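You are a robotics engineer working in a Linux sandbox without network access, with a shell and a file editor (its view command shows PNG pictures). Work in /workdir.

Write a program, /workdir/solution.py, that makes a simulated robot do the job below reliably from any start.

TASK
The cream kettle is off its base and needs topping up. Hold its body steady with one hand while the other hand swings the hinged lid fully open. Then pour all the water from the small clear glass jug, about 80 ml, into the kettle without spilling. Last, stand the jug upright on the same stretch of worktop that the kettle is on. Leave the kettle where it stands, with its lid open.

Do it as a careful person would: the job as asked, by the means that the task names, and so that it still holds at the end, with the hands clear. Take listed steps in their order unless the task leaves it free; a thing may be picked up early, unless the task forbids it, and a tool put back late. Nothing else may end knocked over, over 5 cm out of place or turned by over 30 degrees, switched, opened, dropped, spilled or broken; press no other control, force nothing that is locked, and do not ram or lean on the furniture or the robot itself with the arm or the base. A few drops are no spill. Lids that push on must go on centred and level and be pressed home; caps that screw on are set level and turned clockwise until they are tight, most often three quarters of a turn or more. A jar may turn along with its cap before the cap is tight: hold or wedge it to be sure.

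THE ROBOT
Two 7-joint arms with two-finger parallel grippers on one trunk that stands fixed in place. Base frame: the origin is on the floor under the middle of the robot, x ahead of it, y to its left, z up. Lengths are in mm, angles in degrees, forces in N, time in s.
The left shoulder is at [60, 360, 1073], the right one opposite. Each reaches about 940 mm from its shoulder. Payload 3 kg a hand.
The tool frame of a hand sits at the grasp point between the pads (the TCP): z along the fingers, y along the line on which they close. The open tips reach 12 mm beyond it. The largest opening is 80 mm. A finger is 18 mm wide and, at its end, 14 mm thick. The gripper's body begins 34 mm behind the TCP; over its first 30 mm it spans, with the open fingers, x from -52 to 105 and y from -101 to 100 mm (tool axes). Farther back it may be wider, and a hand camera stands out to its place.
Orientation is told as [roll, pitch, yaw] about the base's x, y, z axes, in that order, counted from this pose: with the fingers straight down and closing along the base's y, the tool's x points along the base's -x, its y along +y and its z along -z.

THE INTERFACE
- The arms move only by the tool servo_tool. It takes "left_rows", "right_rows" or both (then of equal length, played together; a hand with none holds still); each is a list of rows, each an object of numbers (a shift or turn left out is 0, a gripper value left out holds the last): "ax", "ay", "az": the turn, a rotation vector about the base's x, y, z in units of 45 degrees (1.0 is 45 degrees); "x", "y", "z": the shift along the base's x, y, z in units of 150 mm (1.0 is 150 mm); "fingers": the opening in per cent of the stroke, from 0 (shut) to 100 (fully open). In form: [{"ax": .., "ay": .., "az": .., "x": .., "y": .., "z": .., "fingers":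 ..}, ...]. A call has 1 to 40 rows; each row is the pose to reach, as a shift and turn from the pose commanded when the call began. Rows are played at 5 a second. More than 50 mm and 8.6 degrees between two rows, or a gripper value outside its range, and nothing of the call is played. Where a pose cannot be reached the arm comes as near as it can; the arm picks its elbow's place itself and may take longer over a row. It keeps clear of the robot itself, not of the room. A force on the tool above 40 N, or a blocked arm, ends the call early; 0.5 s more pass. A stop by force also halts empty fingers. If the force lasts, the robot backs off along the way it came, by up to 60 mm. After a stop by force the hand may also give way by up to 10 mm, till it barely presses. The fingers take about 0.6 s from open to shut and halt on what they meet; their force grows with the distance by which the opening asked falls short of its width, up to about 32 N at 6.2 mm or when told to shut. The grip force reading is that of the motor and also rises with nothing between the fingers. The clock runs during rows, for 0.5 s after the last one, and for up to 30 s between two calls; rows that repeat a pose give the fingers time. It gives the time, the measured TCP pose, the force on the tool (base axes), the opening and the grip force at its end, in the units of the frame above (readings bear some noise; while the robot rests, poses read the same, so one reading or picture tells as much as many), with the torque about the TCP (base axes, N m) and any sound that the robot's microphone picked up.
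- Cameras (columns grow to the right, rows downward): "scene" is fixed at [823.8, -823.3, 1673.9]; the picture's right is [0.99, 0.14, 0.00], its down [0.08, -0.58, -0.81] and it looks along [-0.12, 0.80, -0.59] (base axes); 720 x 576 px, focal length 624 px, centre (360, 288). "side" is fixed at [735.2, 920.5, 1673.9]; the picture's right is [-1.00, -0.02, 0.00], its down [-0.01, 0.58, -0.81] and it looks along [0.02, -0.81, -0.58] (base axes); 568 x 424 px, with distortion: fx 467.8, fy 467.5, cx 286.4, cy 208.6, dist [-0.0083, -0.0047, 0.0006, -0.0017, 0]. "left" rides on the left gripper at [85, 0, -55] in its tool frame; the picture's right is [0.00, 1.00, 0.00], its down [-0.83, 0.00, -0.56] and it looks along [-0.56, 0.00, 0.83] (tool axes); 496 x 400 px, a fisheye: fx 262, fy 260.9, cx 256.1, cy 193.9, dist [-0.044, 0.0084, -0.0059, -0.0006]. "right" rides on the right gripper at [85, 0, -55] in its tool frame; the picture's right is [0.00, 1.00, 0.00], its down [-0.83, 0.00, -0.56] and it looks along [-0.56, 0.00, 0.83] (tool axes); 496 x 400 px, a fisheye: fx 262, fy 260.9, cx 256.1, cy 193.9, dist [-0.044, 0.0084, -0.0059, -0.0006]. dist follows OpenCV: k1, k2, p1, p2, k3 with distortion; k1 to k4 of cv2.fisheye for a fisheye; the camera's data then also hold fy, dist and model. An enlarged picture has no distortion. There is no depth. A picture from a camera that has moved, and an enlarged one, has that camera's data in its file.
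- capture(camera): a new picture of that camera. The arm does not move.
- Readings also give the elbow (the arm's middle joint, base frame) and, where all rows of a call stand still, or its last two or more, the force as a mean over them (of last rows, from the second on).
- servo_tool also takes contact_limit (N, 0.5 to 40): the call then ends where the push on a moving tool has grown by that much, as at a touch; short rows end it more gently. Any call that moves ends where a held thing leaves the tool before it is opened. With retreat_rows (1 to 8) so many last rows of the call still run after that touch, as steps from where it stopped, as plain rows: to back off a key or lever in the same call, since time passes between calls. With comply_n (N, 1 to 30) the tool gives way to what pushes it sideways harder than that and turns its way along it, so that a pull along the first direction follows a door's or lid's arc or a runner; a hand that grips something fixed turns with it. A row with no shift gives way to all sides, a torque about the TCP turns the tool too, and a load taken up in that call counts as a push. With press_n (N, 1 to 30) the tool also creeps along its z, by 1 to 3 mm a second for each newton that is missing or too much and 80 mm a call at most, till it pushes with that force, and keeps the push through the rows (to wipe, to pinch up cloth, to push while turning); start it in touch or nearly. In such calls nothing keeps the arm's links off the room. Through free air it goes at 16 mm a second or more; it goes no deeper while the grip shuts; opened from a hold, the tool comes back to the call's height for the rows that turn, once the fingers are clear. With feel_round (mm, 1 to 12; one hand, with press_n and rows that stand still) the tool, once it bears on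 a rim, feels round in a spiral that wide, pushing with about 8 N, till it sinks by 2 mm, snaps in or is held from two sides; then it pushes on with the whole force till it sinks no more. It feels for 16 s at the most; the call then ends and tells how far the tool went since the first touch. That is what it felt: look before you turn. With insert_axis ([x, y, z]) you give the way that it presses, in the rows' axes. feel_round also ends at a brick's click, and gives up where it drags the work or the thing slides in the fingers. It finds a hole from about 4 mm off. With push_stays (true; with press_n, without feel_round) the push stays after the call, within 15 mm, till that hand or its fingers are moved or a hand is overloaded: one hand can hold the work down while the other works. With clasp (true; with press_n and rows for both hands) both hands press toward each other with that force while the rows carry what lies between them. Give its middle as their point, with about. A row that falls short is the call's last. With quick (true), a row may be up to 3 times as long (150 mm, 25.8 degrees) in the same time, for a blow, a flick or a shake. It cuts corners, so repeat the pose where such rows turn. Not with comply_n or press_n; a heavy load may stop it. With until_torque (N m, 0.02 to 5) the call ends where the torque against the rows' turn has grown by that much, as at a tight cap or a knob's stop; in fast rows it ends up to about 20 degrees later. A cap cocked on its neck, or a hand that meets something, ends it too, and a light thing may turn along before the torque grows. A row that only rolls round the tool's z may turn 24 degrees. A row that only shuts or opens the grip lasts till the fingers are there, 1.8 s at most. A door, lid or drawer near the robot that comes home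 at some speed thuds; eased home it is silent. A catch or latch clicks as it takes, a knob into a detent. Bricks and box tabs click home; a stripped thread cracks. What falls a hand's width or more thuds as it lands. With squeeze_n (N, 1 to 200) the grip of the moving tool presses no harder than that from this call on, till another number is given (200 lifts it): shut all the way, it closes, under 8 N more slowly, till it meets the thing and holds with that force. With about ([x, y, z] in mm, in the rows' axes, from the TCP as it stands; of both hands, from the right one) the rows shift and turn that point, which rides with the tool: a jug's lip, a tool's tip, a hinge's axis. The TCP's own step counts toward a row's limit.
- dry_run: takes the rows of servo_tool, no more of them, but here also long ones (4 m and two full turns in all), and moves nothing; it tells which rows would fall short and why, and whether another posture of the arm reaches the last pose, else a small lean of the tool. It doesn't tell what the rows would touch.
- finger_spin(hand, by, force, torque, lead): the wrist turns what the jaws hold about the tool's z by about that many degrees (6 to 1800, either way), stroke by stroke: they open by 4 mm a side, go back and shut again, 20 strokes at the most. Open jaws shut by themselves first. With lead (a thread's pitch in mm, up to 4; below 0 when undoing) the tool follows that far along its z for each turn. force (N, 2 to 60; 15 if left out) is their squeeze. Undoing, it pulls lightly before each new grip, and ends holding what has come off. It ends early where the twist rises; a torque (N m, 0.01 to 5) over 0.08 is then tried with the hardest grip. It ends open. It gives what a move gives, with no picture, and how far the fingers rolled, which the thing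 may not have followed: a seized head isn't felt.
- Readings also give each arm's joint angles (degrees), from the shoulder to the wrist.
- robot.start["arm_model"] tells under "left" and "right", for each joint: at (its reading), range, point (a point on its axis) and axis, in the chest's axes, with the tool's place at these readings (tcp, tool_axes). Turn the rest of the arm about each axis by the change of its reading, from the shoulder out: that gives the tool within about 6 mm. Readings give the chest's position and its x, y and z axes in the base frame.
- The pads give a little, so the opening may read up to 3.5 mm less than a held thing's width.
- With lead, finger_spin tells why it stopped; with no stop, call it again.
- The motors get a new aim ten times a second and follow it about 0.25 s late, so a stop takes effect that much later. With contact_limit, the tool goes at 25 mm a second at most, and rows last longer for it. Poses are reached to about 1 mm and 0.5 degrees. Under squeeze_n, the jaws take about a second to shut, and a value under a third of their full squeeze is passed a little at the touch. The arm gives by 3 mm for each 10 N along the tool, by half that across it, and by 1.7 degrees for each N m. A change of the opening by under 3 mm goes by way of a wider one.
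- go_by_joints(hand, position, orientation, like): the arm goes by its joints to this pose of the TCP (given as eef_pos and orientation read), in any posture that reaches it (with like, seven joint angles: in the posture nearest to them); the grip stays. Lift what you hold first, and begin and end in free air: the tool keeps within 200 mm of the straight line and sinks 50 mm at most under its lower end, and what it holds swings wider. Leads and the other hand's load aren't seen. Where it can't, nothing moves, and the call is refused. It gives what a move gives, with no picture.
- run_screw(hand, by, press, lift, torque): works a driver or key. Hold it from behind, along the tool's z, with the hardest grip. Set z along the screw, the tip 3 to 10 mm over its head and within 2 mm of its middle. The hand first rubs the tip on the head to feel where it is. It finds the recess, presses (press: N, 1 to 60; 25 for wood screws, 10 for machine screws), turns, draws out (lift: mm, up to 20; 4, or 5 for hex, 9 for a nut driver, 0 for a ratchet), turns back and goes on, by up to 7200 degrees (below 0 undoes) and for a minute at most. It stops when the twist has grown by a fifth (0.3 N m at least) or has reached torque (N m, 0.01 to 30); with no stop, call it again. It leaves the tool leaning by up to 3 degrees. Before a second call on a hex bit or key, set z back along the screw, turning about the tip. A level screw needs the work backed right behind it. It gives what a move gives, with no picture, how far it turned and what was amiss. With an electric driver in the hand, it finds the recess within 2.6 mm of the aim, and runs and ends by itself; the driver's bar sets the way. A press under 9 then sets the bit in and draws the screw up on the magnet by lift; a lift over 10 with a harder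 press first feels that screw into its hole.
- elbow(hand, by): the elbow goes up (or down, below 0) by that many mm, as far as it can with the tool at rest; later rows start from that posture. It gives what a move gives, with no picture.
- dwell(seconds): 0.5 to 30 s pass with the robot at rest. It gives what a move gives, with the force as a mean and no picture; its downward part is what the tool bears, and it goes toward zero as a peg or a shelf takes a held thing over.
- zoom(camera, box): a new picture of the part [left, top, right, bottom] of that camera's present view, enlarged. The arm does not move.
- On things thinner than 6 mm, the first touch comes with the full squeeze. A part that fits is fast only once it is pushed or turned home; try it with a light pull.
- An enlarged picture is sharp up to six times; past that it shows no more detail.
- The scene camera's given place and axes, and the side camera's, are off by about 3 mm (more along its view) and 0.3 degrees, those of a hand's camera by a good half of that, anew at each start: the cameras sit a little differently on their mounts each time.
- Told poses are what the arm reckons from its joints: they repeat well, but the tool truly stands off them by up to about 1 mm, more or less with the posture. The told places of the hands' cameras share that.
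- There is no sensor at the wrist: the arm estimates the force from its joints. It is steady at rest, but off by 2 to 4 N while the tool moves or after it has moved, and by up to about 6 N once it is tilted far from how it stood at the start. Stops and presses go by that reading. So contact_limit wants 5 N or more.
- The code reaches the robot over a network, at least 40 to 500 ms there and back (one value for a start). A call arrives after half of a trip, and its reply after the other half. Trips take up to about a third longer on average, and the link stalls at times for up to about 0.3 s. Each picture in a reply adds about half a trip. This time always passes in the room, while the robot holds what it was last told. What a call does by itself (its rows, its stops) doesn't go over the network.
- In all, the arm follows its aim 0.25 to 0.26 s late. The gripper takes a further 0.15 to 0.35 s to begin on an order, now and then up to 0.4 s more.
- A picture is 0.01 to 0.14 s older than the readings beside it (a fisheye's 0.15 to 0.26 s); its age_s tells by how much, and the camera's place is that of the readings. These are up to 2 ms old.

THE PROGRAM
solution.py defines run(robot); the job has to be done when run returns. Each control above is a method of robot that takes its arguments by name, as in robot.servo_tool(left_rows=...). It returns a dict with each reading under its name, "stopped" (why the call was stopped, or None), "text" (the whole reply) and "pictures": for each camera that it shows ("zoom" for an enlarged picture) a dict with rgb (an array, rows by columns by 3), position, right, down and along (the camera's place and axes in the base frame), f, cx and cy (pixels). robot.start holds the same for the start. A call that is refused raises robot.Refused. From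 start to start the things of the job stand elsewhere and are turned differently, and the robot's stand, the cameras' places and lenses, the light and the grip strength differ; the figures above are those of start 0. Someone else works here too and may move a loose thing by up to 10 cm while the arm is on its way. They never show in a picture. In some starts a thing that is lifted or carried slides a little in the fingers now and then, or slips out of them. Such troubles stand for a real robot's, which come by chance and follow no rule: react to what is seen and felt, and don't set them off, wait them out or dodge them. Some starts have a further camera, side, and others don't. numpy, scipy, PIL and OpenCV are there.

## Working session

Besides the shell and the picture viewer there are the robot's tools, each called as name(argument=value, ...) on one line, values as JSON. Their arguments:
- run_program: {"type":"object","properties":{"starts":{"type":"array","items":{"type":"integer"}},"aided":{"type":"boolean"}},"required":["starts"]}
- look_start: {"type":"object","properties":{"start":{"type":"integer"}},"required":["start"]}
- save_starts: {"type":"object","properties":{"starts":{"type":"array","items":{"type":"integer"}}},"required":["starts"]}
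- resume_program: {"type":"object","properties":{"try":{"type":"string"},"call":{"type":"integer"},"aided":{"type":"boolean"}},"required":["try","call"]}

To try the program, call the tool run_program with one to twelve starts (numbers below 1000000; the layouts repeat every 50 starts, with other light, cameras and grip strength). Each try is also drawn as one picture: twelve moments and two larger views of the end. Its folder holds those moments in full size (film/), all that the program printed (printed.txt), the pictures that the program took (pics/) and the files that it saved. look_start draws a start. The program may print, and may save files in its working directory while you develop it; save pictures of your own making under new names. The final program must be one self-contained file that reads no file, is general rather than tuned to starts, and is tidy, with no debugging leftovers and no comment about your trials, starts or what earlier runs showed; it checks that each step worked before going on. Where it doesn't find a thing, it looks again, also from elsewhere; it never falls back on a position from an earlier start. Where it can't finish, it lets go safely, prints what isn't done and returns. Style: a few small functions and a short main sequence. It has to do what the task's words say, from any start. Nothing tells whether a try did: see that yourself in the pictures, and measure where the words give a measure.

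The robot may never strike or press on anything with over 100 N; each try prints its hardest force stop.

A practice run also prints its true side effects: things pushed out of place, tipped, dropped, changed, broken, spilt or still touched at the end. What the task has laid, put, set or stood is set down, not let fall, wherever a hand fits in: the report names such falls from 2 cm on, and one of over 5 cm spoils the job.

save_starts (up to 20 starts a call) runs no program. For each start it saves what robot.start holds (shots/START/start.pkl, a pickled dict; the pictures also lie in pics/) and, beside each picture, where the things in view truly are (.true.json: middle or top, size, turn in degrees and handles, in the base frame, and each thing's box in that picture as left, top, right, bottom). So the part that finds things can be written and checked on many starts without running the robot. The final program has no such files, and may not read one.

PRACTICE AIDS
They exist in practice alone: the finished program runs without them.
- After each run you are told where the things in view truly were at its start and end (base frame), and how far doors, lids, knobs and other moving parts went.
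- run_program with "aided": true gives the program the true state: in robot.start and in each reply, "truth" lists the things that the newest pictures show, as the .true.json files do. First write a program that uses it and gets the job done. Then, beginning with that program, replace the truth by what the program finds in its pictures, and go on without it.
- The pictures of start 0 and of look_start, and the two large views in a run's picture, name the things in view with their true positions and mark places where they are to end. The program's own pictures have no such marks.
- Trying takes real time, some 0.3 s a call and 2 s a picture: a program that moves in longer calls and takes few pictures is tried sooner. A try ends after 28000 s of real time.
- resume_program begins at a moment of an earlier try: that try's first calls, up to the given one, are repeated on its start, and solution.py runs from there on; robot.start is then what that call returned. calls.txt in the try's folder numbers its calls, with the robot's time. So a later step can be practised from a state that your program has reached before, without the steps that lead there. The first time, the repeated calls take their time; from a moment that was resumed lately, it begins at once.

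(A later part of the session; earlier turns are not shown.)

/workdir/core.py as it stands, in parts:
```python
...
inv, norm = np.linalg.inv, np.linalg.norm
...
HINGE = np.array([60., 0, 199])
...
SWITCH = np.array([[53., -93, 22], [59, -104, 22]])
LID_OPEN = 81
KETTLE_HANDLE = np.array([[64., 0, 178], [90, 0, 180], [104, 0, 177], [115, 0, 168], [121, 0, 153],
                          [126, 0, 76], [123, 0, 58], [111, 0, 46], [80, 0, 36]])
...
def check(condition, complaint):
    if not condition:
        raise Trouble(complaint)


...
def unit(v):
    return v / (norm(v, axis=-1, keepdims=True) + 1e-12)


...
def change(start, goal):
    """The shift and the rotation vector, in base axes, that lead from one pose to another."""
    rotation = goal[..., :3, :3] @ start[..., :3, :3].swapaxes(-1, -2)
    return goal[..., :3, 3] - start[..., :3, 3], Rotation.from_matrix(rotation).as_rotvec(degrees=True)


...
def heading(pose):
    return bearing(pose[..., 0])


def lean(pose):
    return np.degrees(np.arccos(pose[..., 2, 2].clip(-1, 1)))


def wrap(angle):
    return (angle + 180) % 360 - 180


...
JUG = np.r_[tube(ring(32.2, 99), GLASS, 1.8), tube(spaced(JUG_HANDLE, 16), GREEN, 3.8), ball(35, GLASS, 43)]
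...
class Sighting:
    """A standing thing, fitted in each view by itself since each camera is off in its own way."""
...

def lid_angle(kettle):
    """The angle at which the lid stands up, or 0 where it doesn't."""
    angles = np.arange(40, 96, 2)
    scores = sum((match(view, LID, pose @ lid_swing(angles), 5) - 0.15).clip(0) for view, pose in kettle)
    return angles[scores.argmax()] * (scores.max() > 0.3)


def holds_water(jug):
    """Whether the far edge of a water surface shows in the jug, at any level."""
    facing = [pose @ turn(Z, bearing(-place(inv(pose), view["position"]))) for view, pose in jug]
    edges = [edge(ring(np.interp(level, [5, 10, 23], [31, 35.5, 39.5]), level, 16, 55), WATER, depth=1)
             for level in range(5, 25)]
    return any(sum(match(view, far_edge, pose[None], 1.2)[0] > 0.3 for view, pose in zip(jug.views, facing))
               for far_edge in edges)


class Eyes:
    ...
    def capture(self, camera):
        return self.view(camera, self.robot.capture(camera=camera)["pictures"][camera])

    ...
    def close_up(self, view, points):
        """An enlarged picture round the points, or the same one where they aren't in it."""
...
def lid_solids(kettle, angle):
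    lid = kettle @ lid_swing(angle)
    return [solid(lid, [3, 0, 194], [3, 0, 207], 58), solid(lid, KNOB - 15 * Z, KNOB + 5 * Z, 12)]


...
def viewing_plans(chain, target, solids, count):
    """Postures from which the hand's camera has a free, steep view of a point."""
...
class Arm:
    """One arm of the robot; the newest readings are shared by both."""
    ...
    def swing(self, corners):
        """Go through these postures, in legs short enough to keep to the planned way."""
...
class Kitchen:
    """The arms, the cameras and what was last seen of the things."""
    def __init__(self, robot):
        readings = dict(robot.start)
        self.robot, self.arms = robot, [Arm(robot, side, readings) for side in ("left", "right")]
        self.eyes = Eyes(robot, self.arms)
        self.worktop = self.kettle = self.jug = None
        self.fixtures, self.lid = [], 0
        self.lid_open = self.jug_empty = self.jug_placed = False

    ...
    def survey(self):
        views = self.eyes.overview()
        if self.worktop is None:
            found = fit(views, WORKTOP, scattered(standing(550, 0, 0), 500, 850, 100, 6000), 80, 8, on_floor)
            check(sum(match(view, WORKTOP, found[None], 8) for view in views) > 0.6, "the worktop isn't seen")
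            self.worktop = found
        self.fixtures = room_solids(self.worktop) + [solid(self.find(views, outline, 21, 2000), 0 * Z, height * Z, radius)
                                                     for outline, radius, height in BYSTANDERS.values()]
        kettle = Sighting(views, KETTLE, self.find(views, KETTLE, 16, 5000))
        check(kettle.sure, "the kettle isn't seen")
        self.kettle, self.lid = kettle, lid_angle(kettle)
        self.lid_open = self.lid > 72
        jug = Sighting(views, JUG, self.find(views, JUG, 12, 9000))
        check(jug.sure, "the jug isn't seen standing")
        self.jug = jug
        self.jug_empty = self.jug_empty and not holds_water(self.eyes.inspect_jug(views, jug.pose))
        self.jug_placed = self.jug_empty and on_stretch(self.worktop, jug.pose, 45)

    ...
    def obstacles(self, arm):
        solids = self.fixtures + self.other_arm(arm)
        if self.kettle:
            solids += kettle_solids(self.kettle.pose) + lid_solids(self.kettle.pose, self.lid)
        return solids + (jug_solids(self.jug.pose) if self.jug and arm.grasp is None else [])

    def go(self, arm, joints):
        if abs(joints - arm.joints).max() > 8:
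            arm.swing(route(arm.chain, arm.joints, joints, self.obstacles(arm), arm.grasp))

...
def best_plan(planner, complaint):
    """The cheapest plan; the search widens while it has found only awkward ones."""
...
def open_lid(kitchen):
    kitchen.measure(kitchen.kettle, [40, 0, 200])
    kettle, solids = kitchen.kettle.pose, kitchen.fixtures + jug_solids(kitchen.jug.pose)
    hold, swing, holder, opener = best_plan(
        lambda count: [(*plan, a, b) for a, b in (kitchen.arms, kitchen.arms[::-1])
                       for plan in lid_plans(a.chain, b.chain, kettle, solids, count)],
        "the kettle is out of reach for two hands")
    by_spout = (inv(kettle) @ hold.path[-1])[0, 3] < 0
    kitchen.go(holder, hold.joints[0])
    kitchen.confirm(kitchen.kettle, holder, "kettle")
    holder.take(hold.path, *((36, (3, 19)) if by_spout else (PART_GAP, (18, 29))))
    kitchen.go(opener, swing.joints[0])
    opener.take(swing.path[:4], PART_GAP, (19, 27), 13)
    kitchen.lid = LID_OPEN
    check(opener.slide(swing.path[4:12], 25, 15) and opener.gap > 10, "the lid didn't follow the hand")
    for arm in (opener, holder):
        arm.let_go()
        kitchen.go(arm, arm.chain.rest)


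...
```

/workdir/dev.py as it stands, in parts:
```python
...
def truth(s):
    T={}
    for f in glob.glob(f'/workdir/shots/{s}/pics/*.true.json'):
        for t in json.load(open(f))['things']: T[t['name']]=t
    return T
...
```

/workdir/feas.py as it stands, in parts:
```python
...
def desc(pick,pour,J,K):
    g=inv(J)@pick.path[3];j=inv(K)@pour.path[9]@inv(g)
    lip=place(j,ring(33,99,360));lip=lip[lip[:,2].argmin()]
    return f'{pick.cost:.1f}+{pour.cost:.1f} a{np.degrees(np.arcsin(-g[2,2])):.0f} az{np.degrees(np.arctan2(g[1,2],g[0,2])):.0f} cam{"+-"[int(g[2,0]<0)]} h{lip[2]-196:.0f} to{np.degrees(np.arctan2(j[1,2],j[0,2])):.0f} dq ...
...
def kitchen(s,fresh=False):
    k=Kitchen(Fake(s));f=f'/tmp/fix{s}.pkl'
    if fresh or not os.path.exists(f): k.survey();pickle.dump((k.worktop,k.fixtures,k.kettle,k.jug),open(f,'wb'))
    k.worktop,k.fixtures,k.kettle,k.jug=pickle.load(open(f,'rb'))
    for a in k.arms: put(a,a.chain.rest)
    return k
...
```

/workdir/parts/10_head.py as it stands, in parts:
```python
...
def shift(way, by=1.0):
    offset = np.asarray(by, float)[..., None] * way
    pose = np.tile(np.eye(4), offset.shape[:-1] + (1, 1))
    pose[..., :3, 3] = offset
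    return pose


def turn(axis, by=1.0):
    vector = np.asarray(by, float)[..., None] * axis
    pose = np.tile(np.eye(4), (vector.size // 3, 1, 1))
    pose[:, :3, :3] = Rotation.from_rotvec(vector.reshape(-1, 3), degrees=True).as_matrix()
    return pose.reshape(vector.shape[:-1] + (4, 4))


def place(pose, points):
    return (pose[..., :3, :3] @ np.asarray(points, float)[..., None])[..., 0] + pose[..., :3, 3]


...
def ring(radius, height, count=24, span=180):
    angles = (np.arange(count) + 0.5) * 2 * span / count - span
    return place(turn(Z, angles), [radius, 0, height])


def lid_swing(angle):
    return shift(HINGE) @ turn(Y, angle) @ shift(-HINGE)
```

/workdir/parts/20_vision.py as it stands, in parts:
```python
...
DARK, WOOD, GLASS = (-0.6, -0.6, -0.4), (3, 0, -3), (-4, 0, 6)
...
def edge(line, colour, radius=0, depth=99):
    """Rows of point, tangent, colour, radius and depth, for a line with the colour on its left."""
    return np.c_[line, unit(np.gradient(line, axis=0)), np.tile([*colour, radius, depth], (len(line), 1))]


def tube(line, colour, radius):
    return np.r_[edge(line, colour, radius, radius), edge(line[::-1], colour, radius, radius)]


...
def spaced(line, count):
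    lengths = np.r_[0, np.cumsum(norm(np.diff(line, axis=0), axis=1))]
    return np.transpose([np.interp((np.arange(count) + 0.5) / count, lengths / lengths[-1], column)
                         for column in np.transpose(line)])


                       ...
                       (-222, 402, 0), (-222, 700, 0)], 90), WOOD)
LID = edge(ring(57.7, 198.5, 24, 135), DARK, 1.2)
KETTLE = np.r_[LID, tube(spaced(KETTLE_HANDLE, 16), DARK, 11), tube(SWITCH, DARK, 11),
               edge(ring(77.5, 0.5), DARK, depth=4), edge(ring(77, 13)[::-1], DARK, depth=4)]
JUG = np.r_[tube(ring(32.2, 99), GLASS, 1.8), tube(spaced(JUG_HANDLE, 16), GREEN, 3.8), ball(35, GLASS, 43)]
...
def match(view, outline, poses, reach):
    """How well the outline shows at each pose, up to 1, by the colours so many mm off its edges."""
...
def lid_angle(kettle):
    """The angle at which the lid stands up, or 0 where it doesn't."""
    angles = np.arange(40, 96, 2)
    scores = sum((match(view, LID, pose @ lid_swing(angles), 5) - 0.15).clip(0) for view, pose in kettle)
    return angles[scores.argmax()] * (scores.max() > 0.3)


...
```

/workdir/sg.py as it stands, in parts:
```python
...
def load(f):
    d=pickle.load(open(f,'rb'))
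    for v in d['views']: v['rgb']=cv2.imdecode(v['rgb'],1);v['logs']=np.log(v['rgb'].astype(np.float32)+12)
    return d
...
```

```bash
cd /workdir && cat build.sh devrun.py feas.py st2.py sg.py; cat lib.py dev.py tracer.py; ls runs
```

```text
#!/bin/bash
cd /workdir; cat parts/[0-9]*.py > core.py; [ "$1" = s ] && cp core.py solution.py; true
import sys,time,pickle; sys.path.insert(0,'/workdir')
from core import *
import core, dev, tracer, feas
def f(a): return np.round(np.asarray(a,float),2).tolist()
def instrument(robot,film=True):
    robot=tracer.Tr(robot);log=open('log.txt','w');n=[0]
    def say(*a): print(robot.n,*a,file=log,flush=True)
    inspect=core.Eyes.inspect
    def ins(s,views,outline,guess):
        r=inspect(s,views,outline,guess);name='K' if outline is KETTLE else 'J';T=None;e=''
        try:
            T=(dev.kettle_truth if name=='K' else dev.jug_truth)(robot.truth);d=inv(T)@r.pose;e=f'err {d[0,3]:.1f} {d[1,3]:.1f} {heading(d):.1f}'
        except KeyError: pass
        lid=robot.truth.get('kettle lid',{}).get('now')
        x=f'lid {lid_angle(r)}/{lid}' if name=='K' else f'water {holds_water(r)}'
        say(name,e,f(r.scores),'' if r.sure else 'UNSURE',x);n[0]+=1
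        pickle.dump(dict(name=name,views=[{k:(cv2.imencode('.png',v)[1] if k=='rgb' else v) for k,v in w.items() if k!='logs'} for w in r.views],guess=guess,fits=r.fits,truth=T,lid=lid,empty=K[0].jug_empty),open(f'sight{n[0]:02d}.pkl','wb'))
        return r
    core.Eyes.inspect=ins
    K=[None];init=core.Kitchen.__init__
    def ini(s,r): init(s,r);K[0]=s
    core.Kitchen.__init__=ini
    bp=core.best_plan
    def best(p,c):
        t=time.time();r=bp(p,c);k=K[0]
        if len(r)==4: say('plan lid',r[2].side,'spout' if (inv(k.kettle)@r[0].path[-1])[0,3]<0 else 'handle',f([r[0].cost,r[1].cost]))
        if len(r)==3:
            g=inv(k.jug)@r[0].path[3];w=r[1]
            say('plan jug',r[2].side,feas.desc(r[0],r[1],k.jug,k.kettle),'aside',round(wrap(np.degrees(np.arctan2(*(w.path[9]@inv(g))[1::-1,2])-np.arctan2(*w.path[0][1::-1,2])))))
        return r
    core.best_plan=best
    slide=core.Arm.slide
    def inhand(a,tag):
        k=K[0];J=a.pose@inv(a.grasp);V=[k.eyes.view('scene',robot.start['pictures']['scene'])] if tag=='mid' else k.eyes.overview()
        pts=place(J,JUG[:,:3])
        if tag=='mid': pts=np.r_[pts,place(k.kettle,ring(60,196))]
        V=[k.eyes.close_up(v,pts) for v in V];j=robot.truth.get('glass jug')
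        if j:
            say('held',tag,'off',np.round(j['centre']-place(J,[11.5,0,50])).tolist(),'tilt',j['tilt'],round(lean(J)),'gap',a.gap);n[0]+=1
            if tag!='mid': pickle.dump(dict(tag=tag,side=a.side,views=[{k:(cv2.imencode('.png',v)[1] if k=='rgb' else v) for k,v in w.items() if k!='logs'} for w in V],tool=a.pose,grasp=a.grasp,truth=j),open(f'held{n[0]:02d}.pkl','wb'))
    def sl(a,goals,speed=100,spin=30,**o):
        if film and a.grasp is not None and spin<10:
            r=slide(a,goals[:2],speed,spin,**o);inhand(a,'mid');r=r and slide(a,goals[2:],speed,spin,**o);inhand(a,'end');return r
        if film and a.grasp is not None and 'contact_limit' in o: inhand(a,'down')
        return slide(a,goals,speed,spin,**o)
    core.Arm.slide=sl
    return robot
def run(robot):
    core.run(instrument(robot))
from core import *
import core,dev,pickle,time,sys,os
def Wt(s):
    t=dev.truth(s)['right sink unit worktop'];return standing(*t['top'][:2],t['yaw']+90)
def desc(pick,pour,J,K):
    g=inv(J)@pick.path[3];j=inv(K)@pour.path[9]@inv(g)
    lip=place(j,ring(33,99,360));lip=lip[lip[:,2].argmin()]
    return f'{pick.cost:.1f}+{pour.cost:.1f} a{np.degrees(np.arcsin(-g[2,2])):.0f} az{np.degrees(np.arctan2(g[1,2],g[0,2])):.0f} cam{"+-"[int(g[2,0]<0)]} h{lip[2]-196:.0f} to{np.degrees(np.arctan2(j[1,2],j[0,2])):.0f} dq{abs(pour.joints[0]-pick.joints[-1]).max():.0f}'
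class Fake:
    def __init__(s,n): s.start=pickle.load(open(f'/workdir/shots/{n}/start.pkl','rb'))
    def capture(s,camera): return s.start
    def zoom(s,camera,box): return {'pictures':{'zoom':s.start['pictures'][camera]}}
def kitchen(s,fresh=False):
    k=Kitchen(Fake(s));f=f'/tmp/fix{s}.pkl'
    if fresh or not os.path.exists(f): k.survey();pickle.dump((k.worktop,k.fixtures,k.kettle,k.jug),open(f,'wb'))
    k.worktop,k.fixtures,k.kettle,k.jug=pickle.load(open(f,'rb'))
    for a in k.arms: put(a,a.chain.rest)
    return k
def go(k,a,q):
    try: r=route(a.chain,a.joints,q,k.obstacles(a),a.grasp);o=f'{len(r)}:{norm(np.diff(np.r_[[a.joints],r],axis=0),axis=1).sum()/max(1,norm(q-a.joints)):.1f}' if len(r)>1 else '-'
    except Trouble: o='NOWAY'
    a.readings[a.side+'_joint angles']=q;return o
def put(a,q): a.readings[a.side+'_joint angles']=q
def study(k):
    K,J=k.kettle,k.jug;t=time.time();out=''
    try:
        S=k.fixtures+jug_solids(J)
        hold,sw,H,O=best_plan(lambda c:[(*p,a,b) for a,b in(k.arms,k.arms[::-1]) for p in lid_plans(a.chain,b.chain,K,S,c)],'nolid')
        out+=f' {H.side[0]}{"S" if (inv(K)@hold.path[-1])[0,3]<0 else "H"} {hold.cost:.1f}+{sw.cost:.1f} '+go(k,H,hold.joints[0]);put(H,hold.joints[-1]);out+=' '+go(k,O,sw.joints[0]);put(O,sw.joints[-1]);k.lid=81
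        out+=' '+go(k,O,O.chain.rest);put(H,hold.joints[0]);out+=' '+go(k,H,H.chain.rest)
    except Trouble as e: out+=' NOLID'
    out+=f' {time.time()-t:.0f}s |';t=time.time();k.lid=81
    try:
        pick,pour,A=best_plan(lambda c:[(*p,a) for a in k.arms for p in jug_plans(a.chain,J,K,k.fixtures+k.other_arm(a),c)],'NOJUG')
        out+=f' {A.side[0]} '+desc(pick,pour,J,K)+' '+go(k,A,pick.joints[0]);put(A,pick.joints[-1]);A.grasp=inv(J)@pick.path[3];out+=' '+go(k,A,pour.joints[0])
        l,=best_plan(lambda c:[(w.cost,w) for w in landing_plans(A.chain,k.worktop,J,A.grasp,pick.joints[-1],k.obstacles(A),c)],'NOLAND')
        out+=f' L{l.cost:.1f} '+go(k,A,l.joints[-1]);k.jug=l.path[3]@inv(A.grasp);A.grasp=None;put(A,l.joints[0]);out+=' '+go(k,A,A.chain.rest)
    except Trouble as e: out+=f' {e}'
    return out+f' {time.time()-t:.0f}s'
if __name__=='__main__':
  for s in eval(sys.argv[1]):
    k=kitchen(s);print(s,study(k),flush=True)
from sg import *
import feas,os
np.set_printoptions(suppress=True,precision=2,linewidth=150)
def overviews(r):
    s=int(r.split('start')[1]);k=Kitchen(feas.Fake(s));F=sorted(f for f in glob.glob(f'runs/{r}/pics/*.png') if '/000_' not in f);n=len(k.robot.start['pictures'])
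    for i,f in enumerate(F):
        c=[g.split('_')[-1][:-4] for g in F[i:i+n]]
        if c==list(k.robot.start['pictures']): yield k,f,[k.eyes.view(a,dev.load(g)) for a,g in zip(c,F[i:i+n])]
if __name__=='__main__':
  for r,s in(('013_start1',1),('013_start19',19)):
    T=dev.truth(s);K=dev.kettle_truth(T);J=dev.jug_truth(T);prev=None
    for k,f,V in list(overviews(r))[-11 if s==1 else -6:]:
        S=Sighting(V,KETTLE,fit(V,KETTLE,K@on_worktop(500,7),7,4,on_worktop));A=np.arange(40,96,2)
        M=np.array([match(v,LID,p@lid_swing(A),5) for v,p in S]);k.worktop=feas.Wt(s)
        G=Sighting(V,JUG,k.find(V,JUG,12,9000));home=all(v['position'][2]>1400 for v in V)
        print(f[-13:-10],home,S.scores,M.max(1),A[M.argmax(1)],lid_angle(S),'| J',round(norm(change(J,G.pose)[0])),G.scores,G.sure,Sighting(V,JUG,J).scores, '' if home or not prev else [p.has_moved(V,'left' if s==1 else 'right') for p in prev])
        if home: prev=S,G
from core import *
import dev,pickle,glob,sys
def load(f):
    d=pickle.load(open(f,'rb'))
    for v in d['views']: v['rgb']=cv2.imdecode(v['rgb'],1);v['logs']=np.log(v['rgb'].astype(np.float32)+12)
    return d
def draw(v,outline,P,size=400,zoom=0.7):
    c,t,ti,r,d=np.split(outline,[3,6,9,10],1);s=place(inv(P),v['position'])-c;n=unit(np.cross(t,s))
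    vis=~behind_kettle(c,s[None])[0] if outline is KETTLE else np.ones(len(c),bool)
    a=np.transpose(project(v,place(P,c+r*n)));b=a[a[:,0]>-50] if (a[:,0]>-50).sum()>2 else np.array([[0,0],[400,400]]);m=(b.max(0)+b.min(0))/2;h=min(300,(b.max(0)-b.min(0)).max()*zoom);k=size/2/h
    im=cv2.warpAffine(v['rgb'][...,::-1].copy(),np.array([[k,0,(h-m[0])*k],[0,k,(h-m[1])*k]]),(size,size),flags=cv2.INTER_CUBIC)
    for p in (a[vis]-m+h)*k: cv2.circle(im,tuple(np.round(p).astype(int).tolist()),1,(0,0,255),-1)
    return im
if __name__=='__main__':
    ims=[];L=[]
    for a in sys.argv[1:]:
        r,n=a.split(':');d=load(f'runs/{r}/sight{int(n):02d}.pkl')
        for v,P in zip(d['views'],d['fits']): ims.append(draw(v,KETTLE if d['name']=='K' else JUG,P,330));L.append(a+' '+v['camera'])
    dev.mont(ims,'v/a.png',4,labels=L)
import numpy as np, cv2, json, pickle
from scipy.spatial.transform import Rotation as Rot
DOWN=np.diag([-1.,1,-1]); UP=np.array([0,0,1.])
def unit(v): v=np.asarray(v,float); return v/np.linalg.norm(v,axis=-1,keepdims=True)
def rot(axis,deg): return Rot.from_rotvec(unit(axis)*np.radians(deg)).as_matrix()
def pose(R=np.eye(3),p=(0,0,0)):
    T=np.eye(4);T[:3,:3]=R;T[:3,3]=p;return T
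def frame(z,x,p):
    z=unit(z);y=unit(np.cross(z,x));return pose(np.c_[np.cross(y,z),y,z],p)
def about(p,axis,deg):
    R=rot(axis,deg);return pose(R,np.asarray(p)-R@p)
def read_pose(s,h): return pose(Rot.from_euler('xyz',s[h+'_orientation'],degrees=True).as_matrix()@DOWN,s[h+'_eef_pos'])
def rpy(T): return Rot.from_matrix(T[:3,:3]@DOWN).as_euler('xyz',degrees=True).tolist()
def project(p,X):
    d=np.asarray(X,float)-p['position']
    x,y,z=d@p['right'],d@p['down'],d@p['along']
    m=p.get('model')
    if m=='fisheye':
        r=np.hypot(x,y)+1e-9;t=np.arctan2(r,z);k=p['dist']
        s=t*(1+k[0]*t**2+k[1]*t**4+k[2]*t**6+k[3]*t**8)/r;x,y=x*s,y*s
    else:
        x,y=x/z,y/z
        if m:
            k1,k2,p1,p2,k3=p['dist'];r=x*x+y*y;s=1+k1*r+k2*r*r+k3*r**3
            x,y=x*s+2*p1*x*y+p2*(r+2*x*x),y*s+p1*(r+2*y*y)+2*p2*x*y
    return np.stack([p['cx']+p['f']*x,p['cy']+p.get('fy',p['f'])*y],-1)
def ray(p,u,v): return unit(np.array(p['along'])+np.array(p['right'])*(u-p['cx'])/p['f']+np.array(p['down'])*(v-p['cy'])/p.get('fy',p['f']))
def load(f):
    p=json.load(open(f.replace('.png','.json')))
    for k in('position','right','down','along'):p[k]=np.array(p[k])
    p['rgb']=cv2.imread(f)[...,::-1].copy();return p
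class Kin:
    def __init__(s,start,h):
        m=start['arm_model'][h];C=np.array(start['chest axes']).T;c=np.array(start['chest position'])
        s.at=np.radians(m['at']);s.lo,s.hi=np.radians(m['range']).T
        s.pt=np.array(m['point'])@C.T+c;s.ax=unit(np.array(m['axis'])@C.T)
        s.tool=pose(C@Rot.from_matrix(np.array(m['tool_axes']).T).as_matrix(),C@m['tcp']+c)
        s.K=np.cross(np.eye(3),s.ax[:,None])
    def links(s,q):
        d=(q-s.at)[...,None,None]
        R=np.eye(3)+np.sin(d)*s.K+(1-np.cos(d))*(s.K@s.K)
        T=np.zeros(R.shape[:-2]+(4,4));T[...,:3,:3]=R;T[...,3,3]=1
        T[...,:3,3]=s.pt-(R@s.pt[...,None])[...,0]
        for i in range(1,7):T[...,i,:,:]=T[...,i-1,:,:]@T[...,i,:,:]
        return T
    def fk(s,q):
        T=s.links(q);R=T[...,:3,:3]
        return T[...,6,:,:]@s.tool,(R@s.pt[...,None])[...,0]+T[...,:3,3],(R@s.ax[...,None])[...,0]
    def ik(s,goal,q,iters=40,centre=0.0,margin=0.0):
        q=q.copy();mid=(s.lo+s.hi)/2;half=(s.hi-s.lo)/2
        for it in range(iters+1):
            T,P,A=s.fk(q)
            e=np.concatenate([(goal[...,:3,3]-T[:,:3,3])/300,Rot.from_matrix(goal[...,:3,:3]@T[:,:3,:3].swapaxes(1,2)).as_rotvec()],1)
            n=np.linalg.norm(e,axis=1)
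            if it==iters:return q,n*300
            e*=np.minimum(1,0.5/(n+1e-9))[:,None]
            J=np.concatenate([np.cross(A,T[:,None,:3,3]-P)/300,A],2).swapaxes(1,2)
            g=-centre*((q-mid)/half)**5*(it<iters-2)
            q=np.clip(q+g+(J.swapaxes(1,2)@np.linalg.solve(J@J.swapaxes(1,2)+1e-3*np.eye(6),e[...,None]-J@g[...,None]))[...,0],s.lo+margin,s.hi-margin)
class Bot:
    def __init__(s,robot):
        s.r=robot;s.s=robot.start;s.cmd={h:read_pose(s.s,h) for h in('left','right')}
        st=s.s if 'arm_model' in s.s else pickle.load(open('/workdir/shots/0/start.pkl','rb'))
        s.kin={h:Kin(st,h) for h in s.cmd}; s.cams=dict(s.s['pictures'])
    def q(s,h): return np.radians(s.s[h+'_joint angles'])
    def say(s,h,tag=''):
        r=s.s;print(tag,'t',r['t'],h,r[h+'_eef_pos'],'F',r[h+'_force'],'M',r[h+'_wrist_torque'],'gap',r[h+'_finger_gap'],r[h+'_finger_force'],'q',r[h+'_joint angles'],r['stopped'] or '',{k:v for k,v in r.items() if 'sound' in k or 'hear' in k} or '')
    def rows(s,h,poses,mm=30,deg=7):
        cur=s.cmd[h];out=[]
        for T in poses:
            rv=Rot.from_matrix(T[:3,:3]@cur[:3,:3].T).as_rotvec();dp=T[:3,3]-cur[:3,3]
            n=int(max(1,np.ceil(max(np.linalg.norm(dp)/mm,np.degrees(np.linalg.norm(rv))/deg)-1e-6)))
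            out+=[pose(Rot.from_rotvec(rv*k/n).as_matrix()@cur[:3,:3],cur[:3,3]+dp*k/n) for k in range(1,n+1)];cur=T
        return out
    def row(s,h,T):
        c=s.cmd[h]
        return dict(zip(('x','y','z','ax','ay','az'),map(float,np.r_[(T[:3,3]-c[:3,3])/150,Rot.from_matrix(T[:3,:3]@c[:3,:3].T).as_rotvec(degrees=True)/45])))
    def move(s,h,poses,mm=30,deg=7,fingers=None,**kw):
        if isinstance(poses,np.ndarray) and poses.ndim==2:poses=[poses]
        P=s.rows(h,poses,mm,deg)
        for i in range(0,len(P),40):
            rows=[s.row(h,T) for T in P[i:i+40]]
            if fingers is not None:
                for r in rows:r['fingers']=fingers/0.8
            s.s=s.r.servo_tool(**{h+'_rows':rows},**kw)
            if s.s['stopped']:
                s.cmd[h]=read_pose(s.s,h);return False
            s.cmd[h]=P[i:i+40][-1]
        return True
    def grip(s,h,gap,**kw): return s.move(h,[s.cmd[h]]*3,fingers=gap,**kw)
    def joints(s,h,T,like=None):
        kw={} if like is None else {'like':np.degrees(like).tolist()}
        s.s=s.r.go_by_joints(hand=h,position=T[:3,3].tolist(),orientation=rpy(T),**kw);s.cmd[h]=T if not s.s['stopped'] else read_pose(s.s,h)
    def cap(s,cam):
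        r=s.r.capture(camera=cam);s.cams[cam]=r['pictures'][cam];s.truth={t['name']:t for t in r.get('truth',[])};return s.cams[cam]
    def zoom(s,cam,c,half):
        p=s.cams[cam] if cam in('scene','side') and cam in s.cams else s.cap(cam)
        u,v=project(p,c);h=half*p['f']/np.linalg.norm(np.array(c)-p['position']);H,W=p['rgb'].shape[:2]
        r=s.r.zoom(camera=cam,box=[int(max(0,u-h)),int(max(0,v-h)),int(min(W,u+h)),int(min(H,v+h))]);s.truth={t['name']:t for t in r.get('truth',[])}
        return r['pictures']['zoom']
CAM=pose(np.array([[0,1,0],[-0.8272,0,-0.5619],[-0.5619,0,0.8272]]).T,[85,0,-55])
def look_pose(eye,target,up):
    z=unit(np.array(target,float)-eye);x=unit(np.cross(z,up))
    return pose(np.c_[x,np.cross(z,x),z],eye)@np.linalg.inv(CAM)
def kettle_truth(T):
    l=T['kettle lid'];k=T['kettle'];a=np.radians(k['yaw']);d=np.array([np.cos(a),np.sin(a),0])
    c=(np.array(l['pivot'])-60*d+np.array(k['centre'])-30*d+np.array(k['handles'][0])-124*d)/3
    return pose(rot(UP,k['yaw']),[c[0],c[1],910])
def jug_truth(T):
    j=T['glass jug'];a=np.radians(j['yaw']);c=np.array(j['centre'])-11.5*np.array([np.cos(a),np.sin(a),0])
    return pose(rot(UP,j['yaw']),[c[0],c[1],910])
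def arm_balls(k):
    S,E,W,F=k.pt[1],k.pt[3],k.pt[4],k.pt[6]
    up=unit(k.pt[2]-S);fore=k.ax[4]*np.sign(k.ax[4]@(W-E));z=k.tool[:3,2];a4,a6=k.ax[3],-k.ax[5]
    B=[(1,S+d*up,70) for d in(0,90,180)]+[(2,S+250*up,68)]+[(2,E+d*a4,64) for d in(-50,50)]
    B+=[(3,W-290*fore,64),(4,W-220*fore,60),(4,W-170*fore+45*a6,50),(4,W-120*fore+80*a6,40),(4,W-60*fore+88*a6,42),(4,W+78*a6,58),(5,W+5*a6,62)]
    B+=[(5,F-d*z,52) for d in(65,105,145)]
    H=[(0,0,-135,50),(0,65,-130,28),(0,-80,-108,26),(93,0,-67,20),(62,0,-83,12),(42,0,-91,12),(-38,0,-58,21),(-38,0,-74,21)]
    H+=[(0,y,h,23) for y in np.linspace(-82,82,9) for h in(-55,-88)]
    B+=[(6,(k.tool@[x,y,h,1])[:3],r) for x,y,h,r in H]
    return [np.array(c) for c in zip(*B)]
from lib import *
import glob
from mont import mont
def truth(s):
    T={}
    for f in glob.glob(f'/workdir/shots/{s}/pics/*.true.json'):
        for t in json.load(open(f))['things']: T[t['name']]=t
    return T
def ortho(p,o,eu,ev,ur,vr,sc=5,grid=10,gain=1):
    u=np.arange(ur[0],ur[1],1/sc);v=np.arange(vr[1],vr[0],-1/sc)
    X=o+u[None,:,None]*np.array(eu)+v[:,None,None]*np.array(ev)
    m=project(p,X).astype('f4');im=cv2.remap(p['rgb'][...,::-1].copy(),m[...,0],m[...,1],cv2.INTER_CUBIC)
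    im=(255*(im/255)**(1/gain)).astype('u1')
    g=im.copy()
    for a in range(int(np.ceil(ur[0]/grid))*grid,ur[1],grid):
        x=int((a-ur[0])*sc);cv2.line(g,(x,0),(x,9999),(255,255,0),1);cv2.putText(im,str(a),(x+1,im.shape[0]-3),0,0.35,(0,255,255))
    for a in range(int(np.ceil(vr[0]/grid))*grid,vr[1],grid):
        y=int((vr[1]-a)*sc);cv2.line(g,(0,y),(9999,y),(255,255,0),1);cv2.putText(im,str(a),(1,y-1),0,0.35,(0,255,255))
    return cv2.addWeighted(im,0.75,g,0.25,0)
import numpy as np, time
class Tr:
    def __init__(s,r): s.r=r;s.start=r.start;s.Refused=r.Refused;s.f=open('trace.txt','w');s.truth={t['name']:t for t in r.start.get('truth',[])};s.n=0
    def __getattr__(s,name):
        def call(**k):
            h=k.get('hand') or ('left' if 'left_rows' in k else 'right' if 'right_rows' in k else None)
            try: o=getattr(s.r,name)(**k)
            except s.Refused as e:
                print('REFUSED',name,h,e,{a:b for a,b in k.items() if 'rows' not in a},file=s.f,flush=True);raise
            s.n+=1
            s.truth.update({t['name']:t for t in o.get('truth',[])})
            if h and h+'_eef_pos' in o:
                x=f"dq {np.abs(np.array(k['like'])-o[h+'_joint angles']).max():.1f}" if 'like' in k else f"n{len(k.get(h+'_rows',[]))}"
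                print(s.n,o['t'],name[:5],h[0],x,o[h+'_eef_pos'],'F',o[h+'_force'],'gap',o[h+'_finger_gap'],'q',np.round(o[h+'_joint angles']).astype(int).tolist(),o['stopped'] or '',o.get('heard',''),file=s.f,flush=True)
            else: print(s.n,name,k.get('camera',''),file=s.f,flush=True)
            return o
        return call
003_start10
003_start29
004_start28
005_start0
006_start0
007_start0
008_start8
009_start8
010_start14
010_start2
011_start14
011_start64
012_start0
012_start1
012_start19
012_start4
013_start1
013_start19
```

```bash
cd /workdir && python - <<'E'
import re
p='parts/20_vision.py';s=open(p).read()
s=s.replace('''LID = edge(ring(57.7, 198.5, 24, 135), DARK, 1.2)
KETTLE = np.r_[LID, tube(spaced(KETTLE_HANDLE, 16), DARK, 11), tube(SWITCH, DARK, 11),
               edge(ring(77.5, 0.5), DARK, depth=4), edge(ring(77, 13)[::-1], DARK, depth=4)]''','''LID = edge(ring(-57.7, 0, 24, 130), DARK, 1.2)
KETTLE = np.r_[edge(ring(57.7, 198.5, 24, 135), DARK, 1.2), tube(spaced(KETTLE_HANDLE, 16), DARK, 11),
               tube(SWITCH, DARK, 11), edge(ring(77.5, 0.5), DARK, depth=4), edge(ring(77, 13)[::-1], DARK, depth=4)]''')
s=s.replace('''    angles = np.arange(40, 96, 2)
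    scores = sum((match(view, LID, pose @ lid_swing(angles), 5) - 0.15).clip(0) for view, pose in kettle)
    return angles[scores.argmax()] * (scores.max() > 0.3)''','''    angles, scores = np.arange(40, 96, 2), 0
    for view, pose in kettle:
        lids = pose @ lid_swing(angles) @ shift(HINGE * Z)
        from_below = place(inv(lids), view["position"])[:, 2] < 0
        scores += (match(view, LID, lids @ turn(X, 180 * from_below), 4) - 0.2).clip(0)
    return angles[scores.argmax()] * (scores.max() > 0.3)''')
open(p,'w').write(s)
s=open('st2.py').read()
s=s.replace("M=np.array([match(v,LID,p@lid_swing(A),5) for v,p in S])","M=lidm(S,A)")
s=s.replace("if __name__","""def lidm(S,A=np.arange(40,96,2),r=4):
    M=[]
    for v,p in S:
        L=p@lid_swing(A)@shift(HINGE*Z);M.append(match(v,LID,L@turn(X,180*(place(inv(L),v['position'])[:,2]<0)),r))
    return np.array(M)
if __name__""")
open('st2.py','w').write(s)
E
./build.sh; time python st2.py
```

```text
082 True [0.32 0.25 0.16 0.24] [0.54 0.08 0.65 0.53] [88 94 74 80] 80 | J 4 [0.45 0.15 0.43 0.42] True [0.45 0.15 0.42 0.42] 
099 False [0.32 0.27 0.14 0.24] [0.53 0.1  0.56 0.52] [88 94 82 80] 82 | J 5 [0.42 0.13 0.   0.42] True [0.41 0.13 0.   0.42] [np.False_, np.False_]
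118 True [0.45 0.36 0.22 0.28] [ 0.01  0.04 -0.09  0.04] [90 76 42 42] 0 | J 4 [0.5  0.14 0.43 0.42] True [0.51 0.14 0.43 0.42] 
135 False [0.45 0.36 0.17 0.27] [ 0.02  0.04 -0.08  0.04] [90 76 84 42] 0 | J 4 [0.46 0.13 0.   0.41] True [0.46 0.13 0.   0.41] [np.False_, np.False_]
147 False [0.42 0.11 0.13 0.26] [-0.09  0.26  0.23  0.15] [86 50 82 76] 0 | J 5 [-0.04  0.27  0.    0.4 ] True [-0.02  0.27  0.    0.4 ] [np.False_, np.False_]
168 True [0.29 0.26 0.15 0.24] [0.58 0.09 0.64 0.55] [90 76 74 80] 80 | J 4 [0.47 0.15 0.42 0.41] True [0.47 0.15 0.42 0.41] 
183 False [0.28 0.26 0.33 0.09] [0.57 0.06 0.12 0.45] [90 76 86 86] 88 | J 6 [0.49 0.16 0.35 0.19] True [0.49 0.16 0.34 0.19] [np.False_, np.False_]
197 False [0.28 0.26 0.08 0.24] [0.56 0.06 0.19 0.3 ] [90 76 76 84] 90 | J 324 [ 0.12 -0.07  0.    0.02] False [-0.05 -0.06  0.   -0.07] [np.False_, np.True_]
209 False [0.3  0.26 0.04 0.24] [0.55 0.05 0.08 0.44] [90 76 80 80] 84 | J 351 [-0.01 -0.06 -0.01  0.07] False [-0.04 -0.08  0.07 -0.06] [np.False_, np.True_]
220 False [0.29 0.25 0.24 0.1 ] [0.57 0.07 0.11 0.46] [90 76 82 86] 88 | J 329 [ 0.15 -0.07  0.   -0.01] False [ 0.15 -0.03  0.07  0.18] [np.False_, np.True_]
232 True [0.3  0.26 0.15 0.24] [0.58 0.08 0.62 0.54] [90 76 80 80] 82 | J 4 [0.52 0.12 0.41 0.39] True [0.52 0.12 0.41 0.39] 
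349 False [0.21 0.13 0.15 0.34] [-0.07  0.06 -0.1   0.03] [78 76 40 46] 0 | J 189 [ 0.21 -0.07  0.    0.09] False [ 0.15 -0.08  0.    0.5 ] 
360 True [0.44 0.22 0.31 0.37] [-0.03 -0.03 -0.02 -0.02] [60 94 66 46] 0 | J 1 [ 0.03 -0.05  0.54  0.5 ] True [ 0.56 -0.05  0.54  0.5 ] 
374 False [0.27 0.24 0.3  0.37] [-0.04  0.3  -0.03 -0.01] [60 40 40 46] 0 | J 2 [ 0.56 -0.09  0.54  0.49] True [ 0.56 -0.09  0.54  0.49] [np.False_, np.False_]
385 False [0.21 0.15 0.15 0.34] [-0.07  0.15 -0.08  0.03] [92 76 40 44] 0 | J 189 [ 0.2  -0.08  0.    0.09] False [ 0.16 -0.08  0.    0.5 ] [np.False_, np.False_]
403 True [0.38 0.19 0.23 0.33] [0.39 0.37 0.59 0.61] [88 94 80 80] 80 | J 2 [ 0.57 -0.06  0.53  0.49] True [ 0.57 -0.06  0.53  0.49] 
416 True [0.38 0.22 0.18 0.33] [0.4  0.16 0.44 0.61] [88 90 84 80] 84 | J 3 [0.55 0.   0.42 0.49] True [0.55 0.   0.42 0.49] 
real	1m51.410s
user	1m49.163s
sys	0m5.178s
```

```bash
cd /workdir && python - <<'E'
import re
p='parts/20_vision.py';s=open(p).read()
a=s.index('def lid_angle');b=s.index('def holds_water')
s=s[:a]+'''def lid_stands_open(kettle):
    evidence = 0
    for view, pose in kettle:
        lids = pose @ lid_swing(LID_OPEN + np.arange(-6, 9, 2)) @ shift(HINGE * Z)
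        from_below = place(inv(lids), view["position"])[:, 2] < 0
        evidence += max(match(view, LID, lids @ turn(X, 180 * from_below), 4).max() - 0.2, 0)
    return evidence > 0.25


'''+s[b:]
open(p,'w').write(s)
p='parts/50_steps.py';s=open(p).read()
s=s.replace('''        self.worktop = self.kettle = self.jug = None
        self.fixtures, self.lid = [], 0
''','''        self.worktop = self.kettle = self.jug = self.lift_posture = None
        self.fixtures = []
''')
s=s.replace('''        self.kettle, self.lid = kettle, lid_angle(kettle)
        self.lid_open = self.lid > 72
''','''        self.kettle, self.lid_open = kettle, lid_stands_open(kettle)
''')
s=s.replace("lid_solids(self.kettle.pose, self.lid)","lid_solids(self.kettle.pose, LID_OPEN * self.lid_open)")
s=s.replace('''    kitchen.lid = LID_OPEN
    check(opener.slide(swing.path[4:12], 25, 15) and opener.gap > 10, "the lid didn't follow the hand")
''','''    opener.slide(swing.path[4:12], 25, 15)
    check(norm(change(opener.pose, swing.path[11])[0]) < 10 and opener.gap > 10, "the lid didn't follow the hand")
    kitchen.lid_open = True
''')
open(p,'w').write(s)
s=open('feas.py').read()
s=s.replace('''    if fresh or not os.path.exists(f): k.survey();pickle.dump((k.worktop,k.fixtures,k.kettle,k.jug),open(f,'wb'))
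    k.worktop,k.fixtures,k.kettle,k.jug=pickle.load(open(f,'rb'))
''','''    if fresh or not os.path.exists(f): k.survey();pickle.dump((k.worktop,k.fixtures,k.kettle.pose,k.jug.pose),open(f,'wb'))
    k.worktop,k.fixtures,K,J=pickle.load(open(f,'rb'));k.kettle,k.jug=NS(pose=K),NS(pose=J)
''').replace("import core,dev","from types import SimpleNamespace as NS\nimport core,dev")
s=s.replace("K,J=k.kettle,k.jug;t=time.time();out=''","K,J=k.kettle.pose,k.jug.pose;t=time.time();out=look(k,k.kettle,[40,0,200])").replace("k.lid=81","k.lid_open=True").replace("k.jug=l.path","k.jug.pose=l.path")
s=s.replace("t=time.time();k.lid_open=True\n","t=time.time();k.lid_open=True;out+=look(k,k.jug,[10,0,100])\n")
s=s.replace("def study(k):","""def look(k,thing,top):
    try: q,a=best_plan(lambda c:[(*p,a) for a in k.arms for p in viewing_plans(a.chain,place(thing.pose,top),k.obstacles(a),c)],'NOLOOK')
    except Trouble: return ' NOLOOK'
    e=place(a.chain.pose(q),[85,0,-55])-place(thing.pose,top)
    return f' V{a.side[0]} {np.degrees(np.arccos(unit(e)[2])):.0f} dq{abs(q-a.joints).max():.0f} '+go(k,a,q)+' '+go(k,a,a.chain.rest)
def study(k):""")
open('feas.py','w').write(s)
E
cat > devrun.py <<'E'
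import sys,time,pickle; sys.path.insert(0,'/workdir')
from core import *
import core, dev, tracer, feas
def f(a): return np.round(np.asarray(a,float),2).tolist()
def pack(V): return [{k:(cv2.imencode('.png',v)[1] if k=='rgb' else v) for k,v in w.items() if k!='logs'} for w in V]
def instrument(robot,film=True):
    robot=tracer.Tr(robot);log=open('log.txt','w');n=[0];t0=time.time()
    def say(*a): print(robot.n,f'{time.time()-t0:.0f}s',*a,file=log,flush=True)
    sight=core.Sighting.__init__
    def ins(r,views,outline,guess):
        sight(r,views,outline,guess);name='K' if outline is KETTLE else 'J';T=None;e=''
        try:
            T=(dev.kettle_truth if name=='K' else dev.jug_truth)(robot.truth);d=inv(T)@r.pose;e=f'err {d[0,3]:.1f} {d[1,3]:.1f} {heading(d):.1f}'
        except KeyError: pass
        lid=robot.truth.get('kettle lid',{}).get('now')
        x=f'lid {lid_stands_open(r)}/{lid}' if name=='K' else f'water {holds_water(r)}'
        n[0]+=1;say(f'#{n[0]}',name,e,f(r.scores),'' if r.sure else 'UNSURE',x)
        pickle.dump(dict(name=name,views=pack(r.views),guess=guess,fits=r.fits,truth=T,lid=lid,empty=K[0].jug_empty),open(f'sight{n[0]:02d}.pkl','wb'))
    core.Sighting.__init__=ins
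    hm=core.Sighting.has_moved
    def moved(s,views,hand):
        r=hm(s,views,hand);e='';T=None
        try:
            T=(dev.kettle_truth if s.outline is KETTLE else dev.jug_truth)(robot.truth);d=inv(T)@s.pose;e=f'err {d[0,3]:.1f} {d[1,3]:.1f} {heading(d):.1f}'
        except KeyError: pass
        n[0]+=1;say(f'#{n[0]}','moved?','K' if s.outline is KETTLE else 'J',r,e)
        pickle.dump(dict(name='K' if s.outline is KETTLE else 'J',views=pack(views),hand=hand,pose=s.pose,fits=s.fits,truth=T),open(f'moved{n[0]:02d}.pkl','wb'))
        return r
    core.Sighting.has_moved=moved
    K=[None];init=core.Kitchen.__init__
    def ini(s,r): init(s,r);K[0]=s
    core.Kitchen.__init__=ini
    bp=core.best_plan
    def best(p,c):
        t=time.time();r=bp(p,c);k=K[0]
        if len(r)==4: say('plan lid',r[2].side,'spout' if (inv(k.kettle.pose)@r[0].path[-1])[0,3]<0 else 'handle',f([r[0].cost,r[1].cost]))
        if len(r)==3:
            g=inv(k.jug.pose)@r[0].path[3];w=r[1]
            say('plan jug',r[2].side,feas.desc(r[0],r[1],k.jug.pose,k.kettle.pose),'aside',round(wrap(np.degrees(np.arctan2(*(w.path[9]@inv(g))[1::-1,2])-np.arctan2(*w.path[0][1::-1,2])))))
        return r
    core.best_plan=best
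    ck=core.check
    def chk(c,m):
        if not c: say('TROUBLE',m)
        ck(c,m)
    core.check=chk
    slide=core.Arm.slide
    def inhand(a,tag):
        k=K[0];J=a.pose@inv(a.grasp)
        if tag=='mid': V=[k.eyes.close_up(k.eyes.view('scene',robot.start['pictures']['scene']),np.r_[place(J,JUG[:,:3]),place(k.kettle.pose,ring(60,196))])]
        else: V=[k.eyes.capture(a.side)]
        j=robot.truth.get('glass jug')
        if j:
            say('held',tag,'off',np.round(j['centre']-place(J,[11.5,0,50])).tolist(),'tilt',j['tilt'],round(lean(J)),'gap',a.gap);n[0]+=1
            if tag!='mid': pickle.dump(dict(tag=tag,side=a.side,views=pack(V),tool=a.pose,grasp=a.grasp,truth=j),open(f'held{n[0]:02d}.pkl','wb'))
    def sl(a,goals,speed=100,spin=30,**o):
        if film and a.grasp is not None and spin<10:
            r=slide(a,goals[:2],speed,spin,**o);inhand(a,'mid');r=r and slide(a,goals[2:],speed,spin,**o);inhand(a,'end');return r
        if film and a.grasp is not None and spin==20: inhand(a,'up')
        if film and a.grasp is not None and speed==45: inhand(a,'taken')
        if film and a.grasp is not None and 'contact_limit' in o: inhand(a,'down')
        return slide(a,goals,speed,spin,**o)
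    core.Arm.slide=sl
    return robot
def run(robot):
    core.TRIES=5
    core.run(instrument(robot))
E
./build.sh; cp devrun.py solution.py; time python feas.py 'range(0,6)'
```

```text
0  Vl 1 dq109 - - lH 2.7+3.6 4:1.0 - - 4:1.0 8s | Vl 2 dq67 - - l 1.7+7.4 a51 az-172 cam- h85 to-57 dq36 - - L0.5 - - 4s
1  Vr 4 dq57 - - lS 3.8+3.8 - - - - 5s | Vl 2 dq51 - - l 2.3+4.8 a47 az-131 cam- h53 to-72 dq42 - - L0.6 - - 6s
2  Vl 1 dq106 - - lH 2.2+4.0 - - - - 3s | Vl 2 dq57 - - l 1.3+5.1 a9 az41 cam+ h103 to46 dq44 - 4:1.3 L0.9 4:1.3 - 10s
3  Vr 1 dq92 - - lH 1.9+3.2 - - - - 6s | Vl 0 dq65 - - r 2.8+5.7 a38 az143 cam- h62 to-75 dq55 4:1.0 4:1.1 L1.1 4:1.2 4:1.0 15s
4  Vl 3 dq97 - - rH 2.2+2.8 - - - - 5s | Vl 0 dq25 - - r 1.7+6.7 a25 az-38 cam+ h111 to81 dq84 4:1.0 - L1.4 - 4:1.0 10s
5  Vr 3 dq77 - - lS 3.7+3.8 - - - - 5s | Vl 4 dq79 - - l 0.8+5.7 a47 az-23 cam- h95 to-73 dq29 - - L0.6 - - 3s
real	1m19.187s
user	1m17.137s
sys	0m2.183s
```

run_program(starts=[0,2,14], aided=true)

```text
start 0: the program ran to its end; ended at 330 s after 131 calls; force stops 0; side effects: jug tipped; spilled 67 ml or g; something was spilt; picture: runs/014_start0/film.png
truly, at the start (base frame, mm): kettle middle [692.0, 60.0, 1008.0], turned -87.0 degrees; kettle lid middle [691.0, 88.0, 1109.0], turned to -0.0 degrees (shut 0.0, open 82.0); glass jug middle [756.0, 386.0, 960.0], turned 95.0 degrees; right sink unit worktop top [838.0, 27.0, 910.0], turned -90.0 degrees
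truly, at the end (base frame, mm): kettle middle [692.0, 60.0, 1008.0], turned -87.0 degrees; kettle lid middle [694.0, 38.0, 1166.0], turned to 81.9 degrees (shut 0.0, open 82.0); glass jug middle [671.0, 414.0, 944.0], turned 72.0 degrees; right sink unit worktop top [838.0, 27.0, 910.0], turned -90.0 degrees
truly, parts that move: kettle lid turns from 0 (shut) to 82 (open) degrees: -0 at the start, -0 to 82 on the way, 81.9 at the end; kettle switch turns from 0 (shut) to 14 (open) degrees: -0 at the start, -0 to -0 on the way, 0 at the end; sink unit cupboard drawer slides from 0 (shut) to 475 (open) mm: 0 at the start, 0 to 0 on the way, 0 at the end; tap spout turns from 0 (shut) to 60 (open) degrees: 0 at the start, 0 to 0 on the way, 0 at the end; tap lever turns from 0 (shut) to 40 (open) degrees: 0 at the start, 0 to 0 on the way, 0 at the end
Setback: the jug didn't come up with the hand.
Setback: the jug isn't seen standing.
Setback: the jug isn't seen standing.
Setback: the jug isn't seen standing.
Setback: the jug isn't seen standing.
Not done: pouring the water, standing the jug down.

start 2: the program ran to its end; ended at 341 s after 128 calls; force stops 0; side effects: jug tipped; spilled 68 ml or g; jug was dropped, not set down; something was spilt; picture: runs/014_start2/film.png
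truly, at the start (base frame, mm): kettle middle [606.0, 12.0, 1008.0], turned 35.0 degrees; kettle lid middle [582.0, -4.0, 1109.0], turned to -0.0 degrees (shut 0.0, open 82.0); glass jug middle [632.0, 352.0, 960.0], turned 3.0 degrees; right sink unit worktop top [788.0, 27.0, 910.0], turned -90.0 degrees
truly, at the end (base frame, mm): kettle middle [606.0, 13.0, 1008.0], turned 35.0 degrees; kettle lid middle [623.0, 26.0, 1166.0], turned to 81.8 degrees (shut 0.0, open 82.0); glass jug middle [726.0, 259.0, 943.0], turned 47.0 degrees; right sink unit worktop top [788.0, 27.0, 910.0], turned -90.0 degrees
truly, parts that move: kettle lid turns from 0 (shut) to 82 (open) degrees: -0 at the start, -0 to 81.8 on the way, 81.8 at the end; kettle switch turns from 0 (shut) to 14 (open) degrees: -0 at the start, -0 to -0 on the way, 0 at the end; sink unit cupboard drawer slides from 0 (shut) to 475 (open) mm: 0 at the start, 0 to 0 on the way, 0 at the end
Setback: the left arm was stopped on its way.
Setback: the jug isn't seen standing.
Setback: the jug isn't seen standing.
Setback: the jug isn't seen standing.
Setback: the jug isn't seen standing.
Not done: pouring the water, standing the jug down.

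start 14: the program ran to its end; ended at 184 s after 83 calls; force stops 0; side effects: none; picture: runs/014_start14/film.png
truly, at the start (base frame, mm): kettle middle [603.0, -238.0, 1008.0], turned -73.0 degrees; kettle lid middle [596.0, -211.0, 1109.0], turned to -0.0 degrees (shut 0.0, open 82.0); glass jug middle [611.0, 257.0, 960.0], turned 53.0 degrees; right sink unit worktop top [788.0, -22.0, 910.0], turned -90.0 degrees
truly, at the end (base frame, mm): kettle middle [604.0, -238.0, 1008.0], turned -73.0 degrees; kettle lid middle [611.0, -258.0, 1166.0], turned to 81.8 degrees (shut 0.0, open 82.0); glass jug middle [647.0, 194.0, 960.0], turned 28.0 degrees; right sink unit worktop top [788.0, -22.0, 910.0], turned -90.0 degrees
truly, parts that move: kettle lid turns from 0 (shut) to 82 (open) degrees: -0 at the start, -0 to 82 on the way, 81.8 at the end; kettle switch turns from 0 (shut) to 14 (open) degrees: -0 at the start, -0 to -0 on the way, 0 at the end; sink unit cupboard drawer slides from 0 (shut) to 475 (open) mm: 0 at the start, 0 to 0 on the way, 0 at the end
Done.
```

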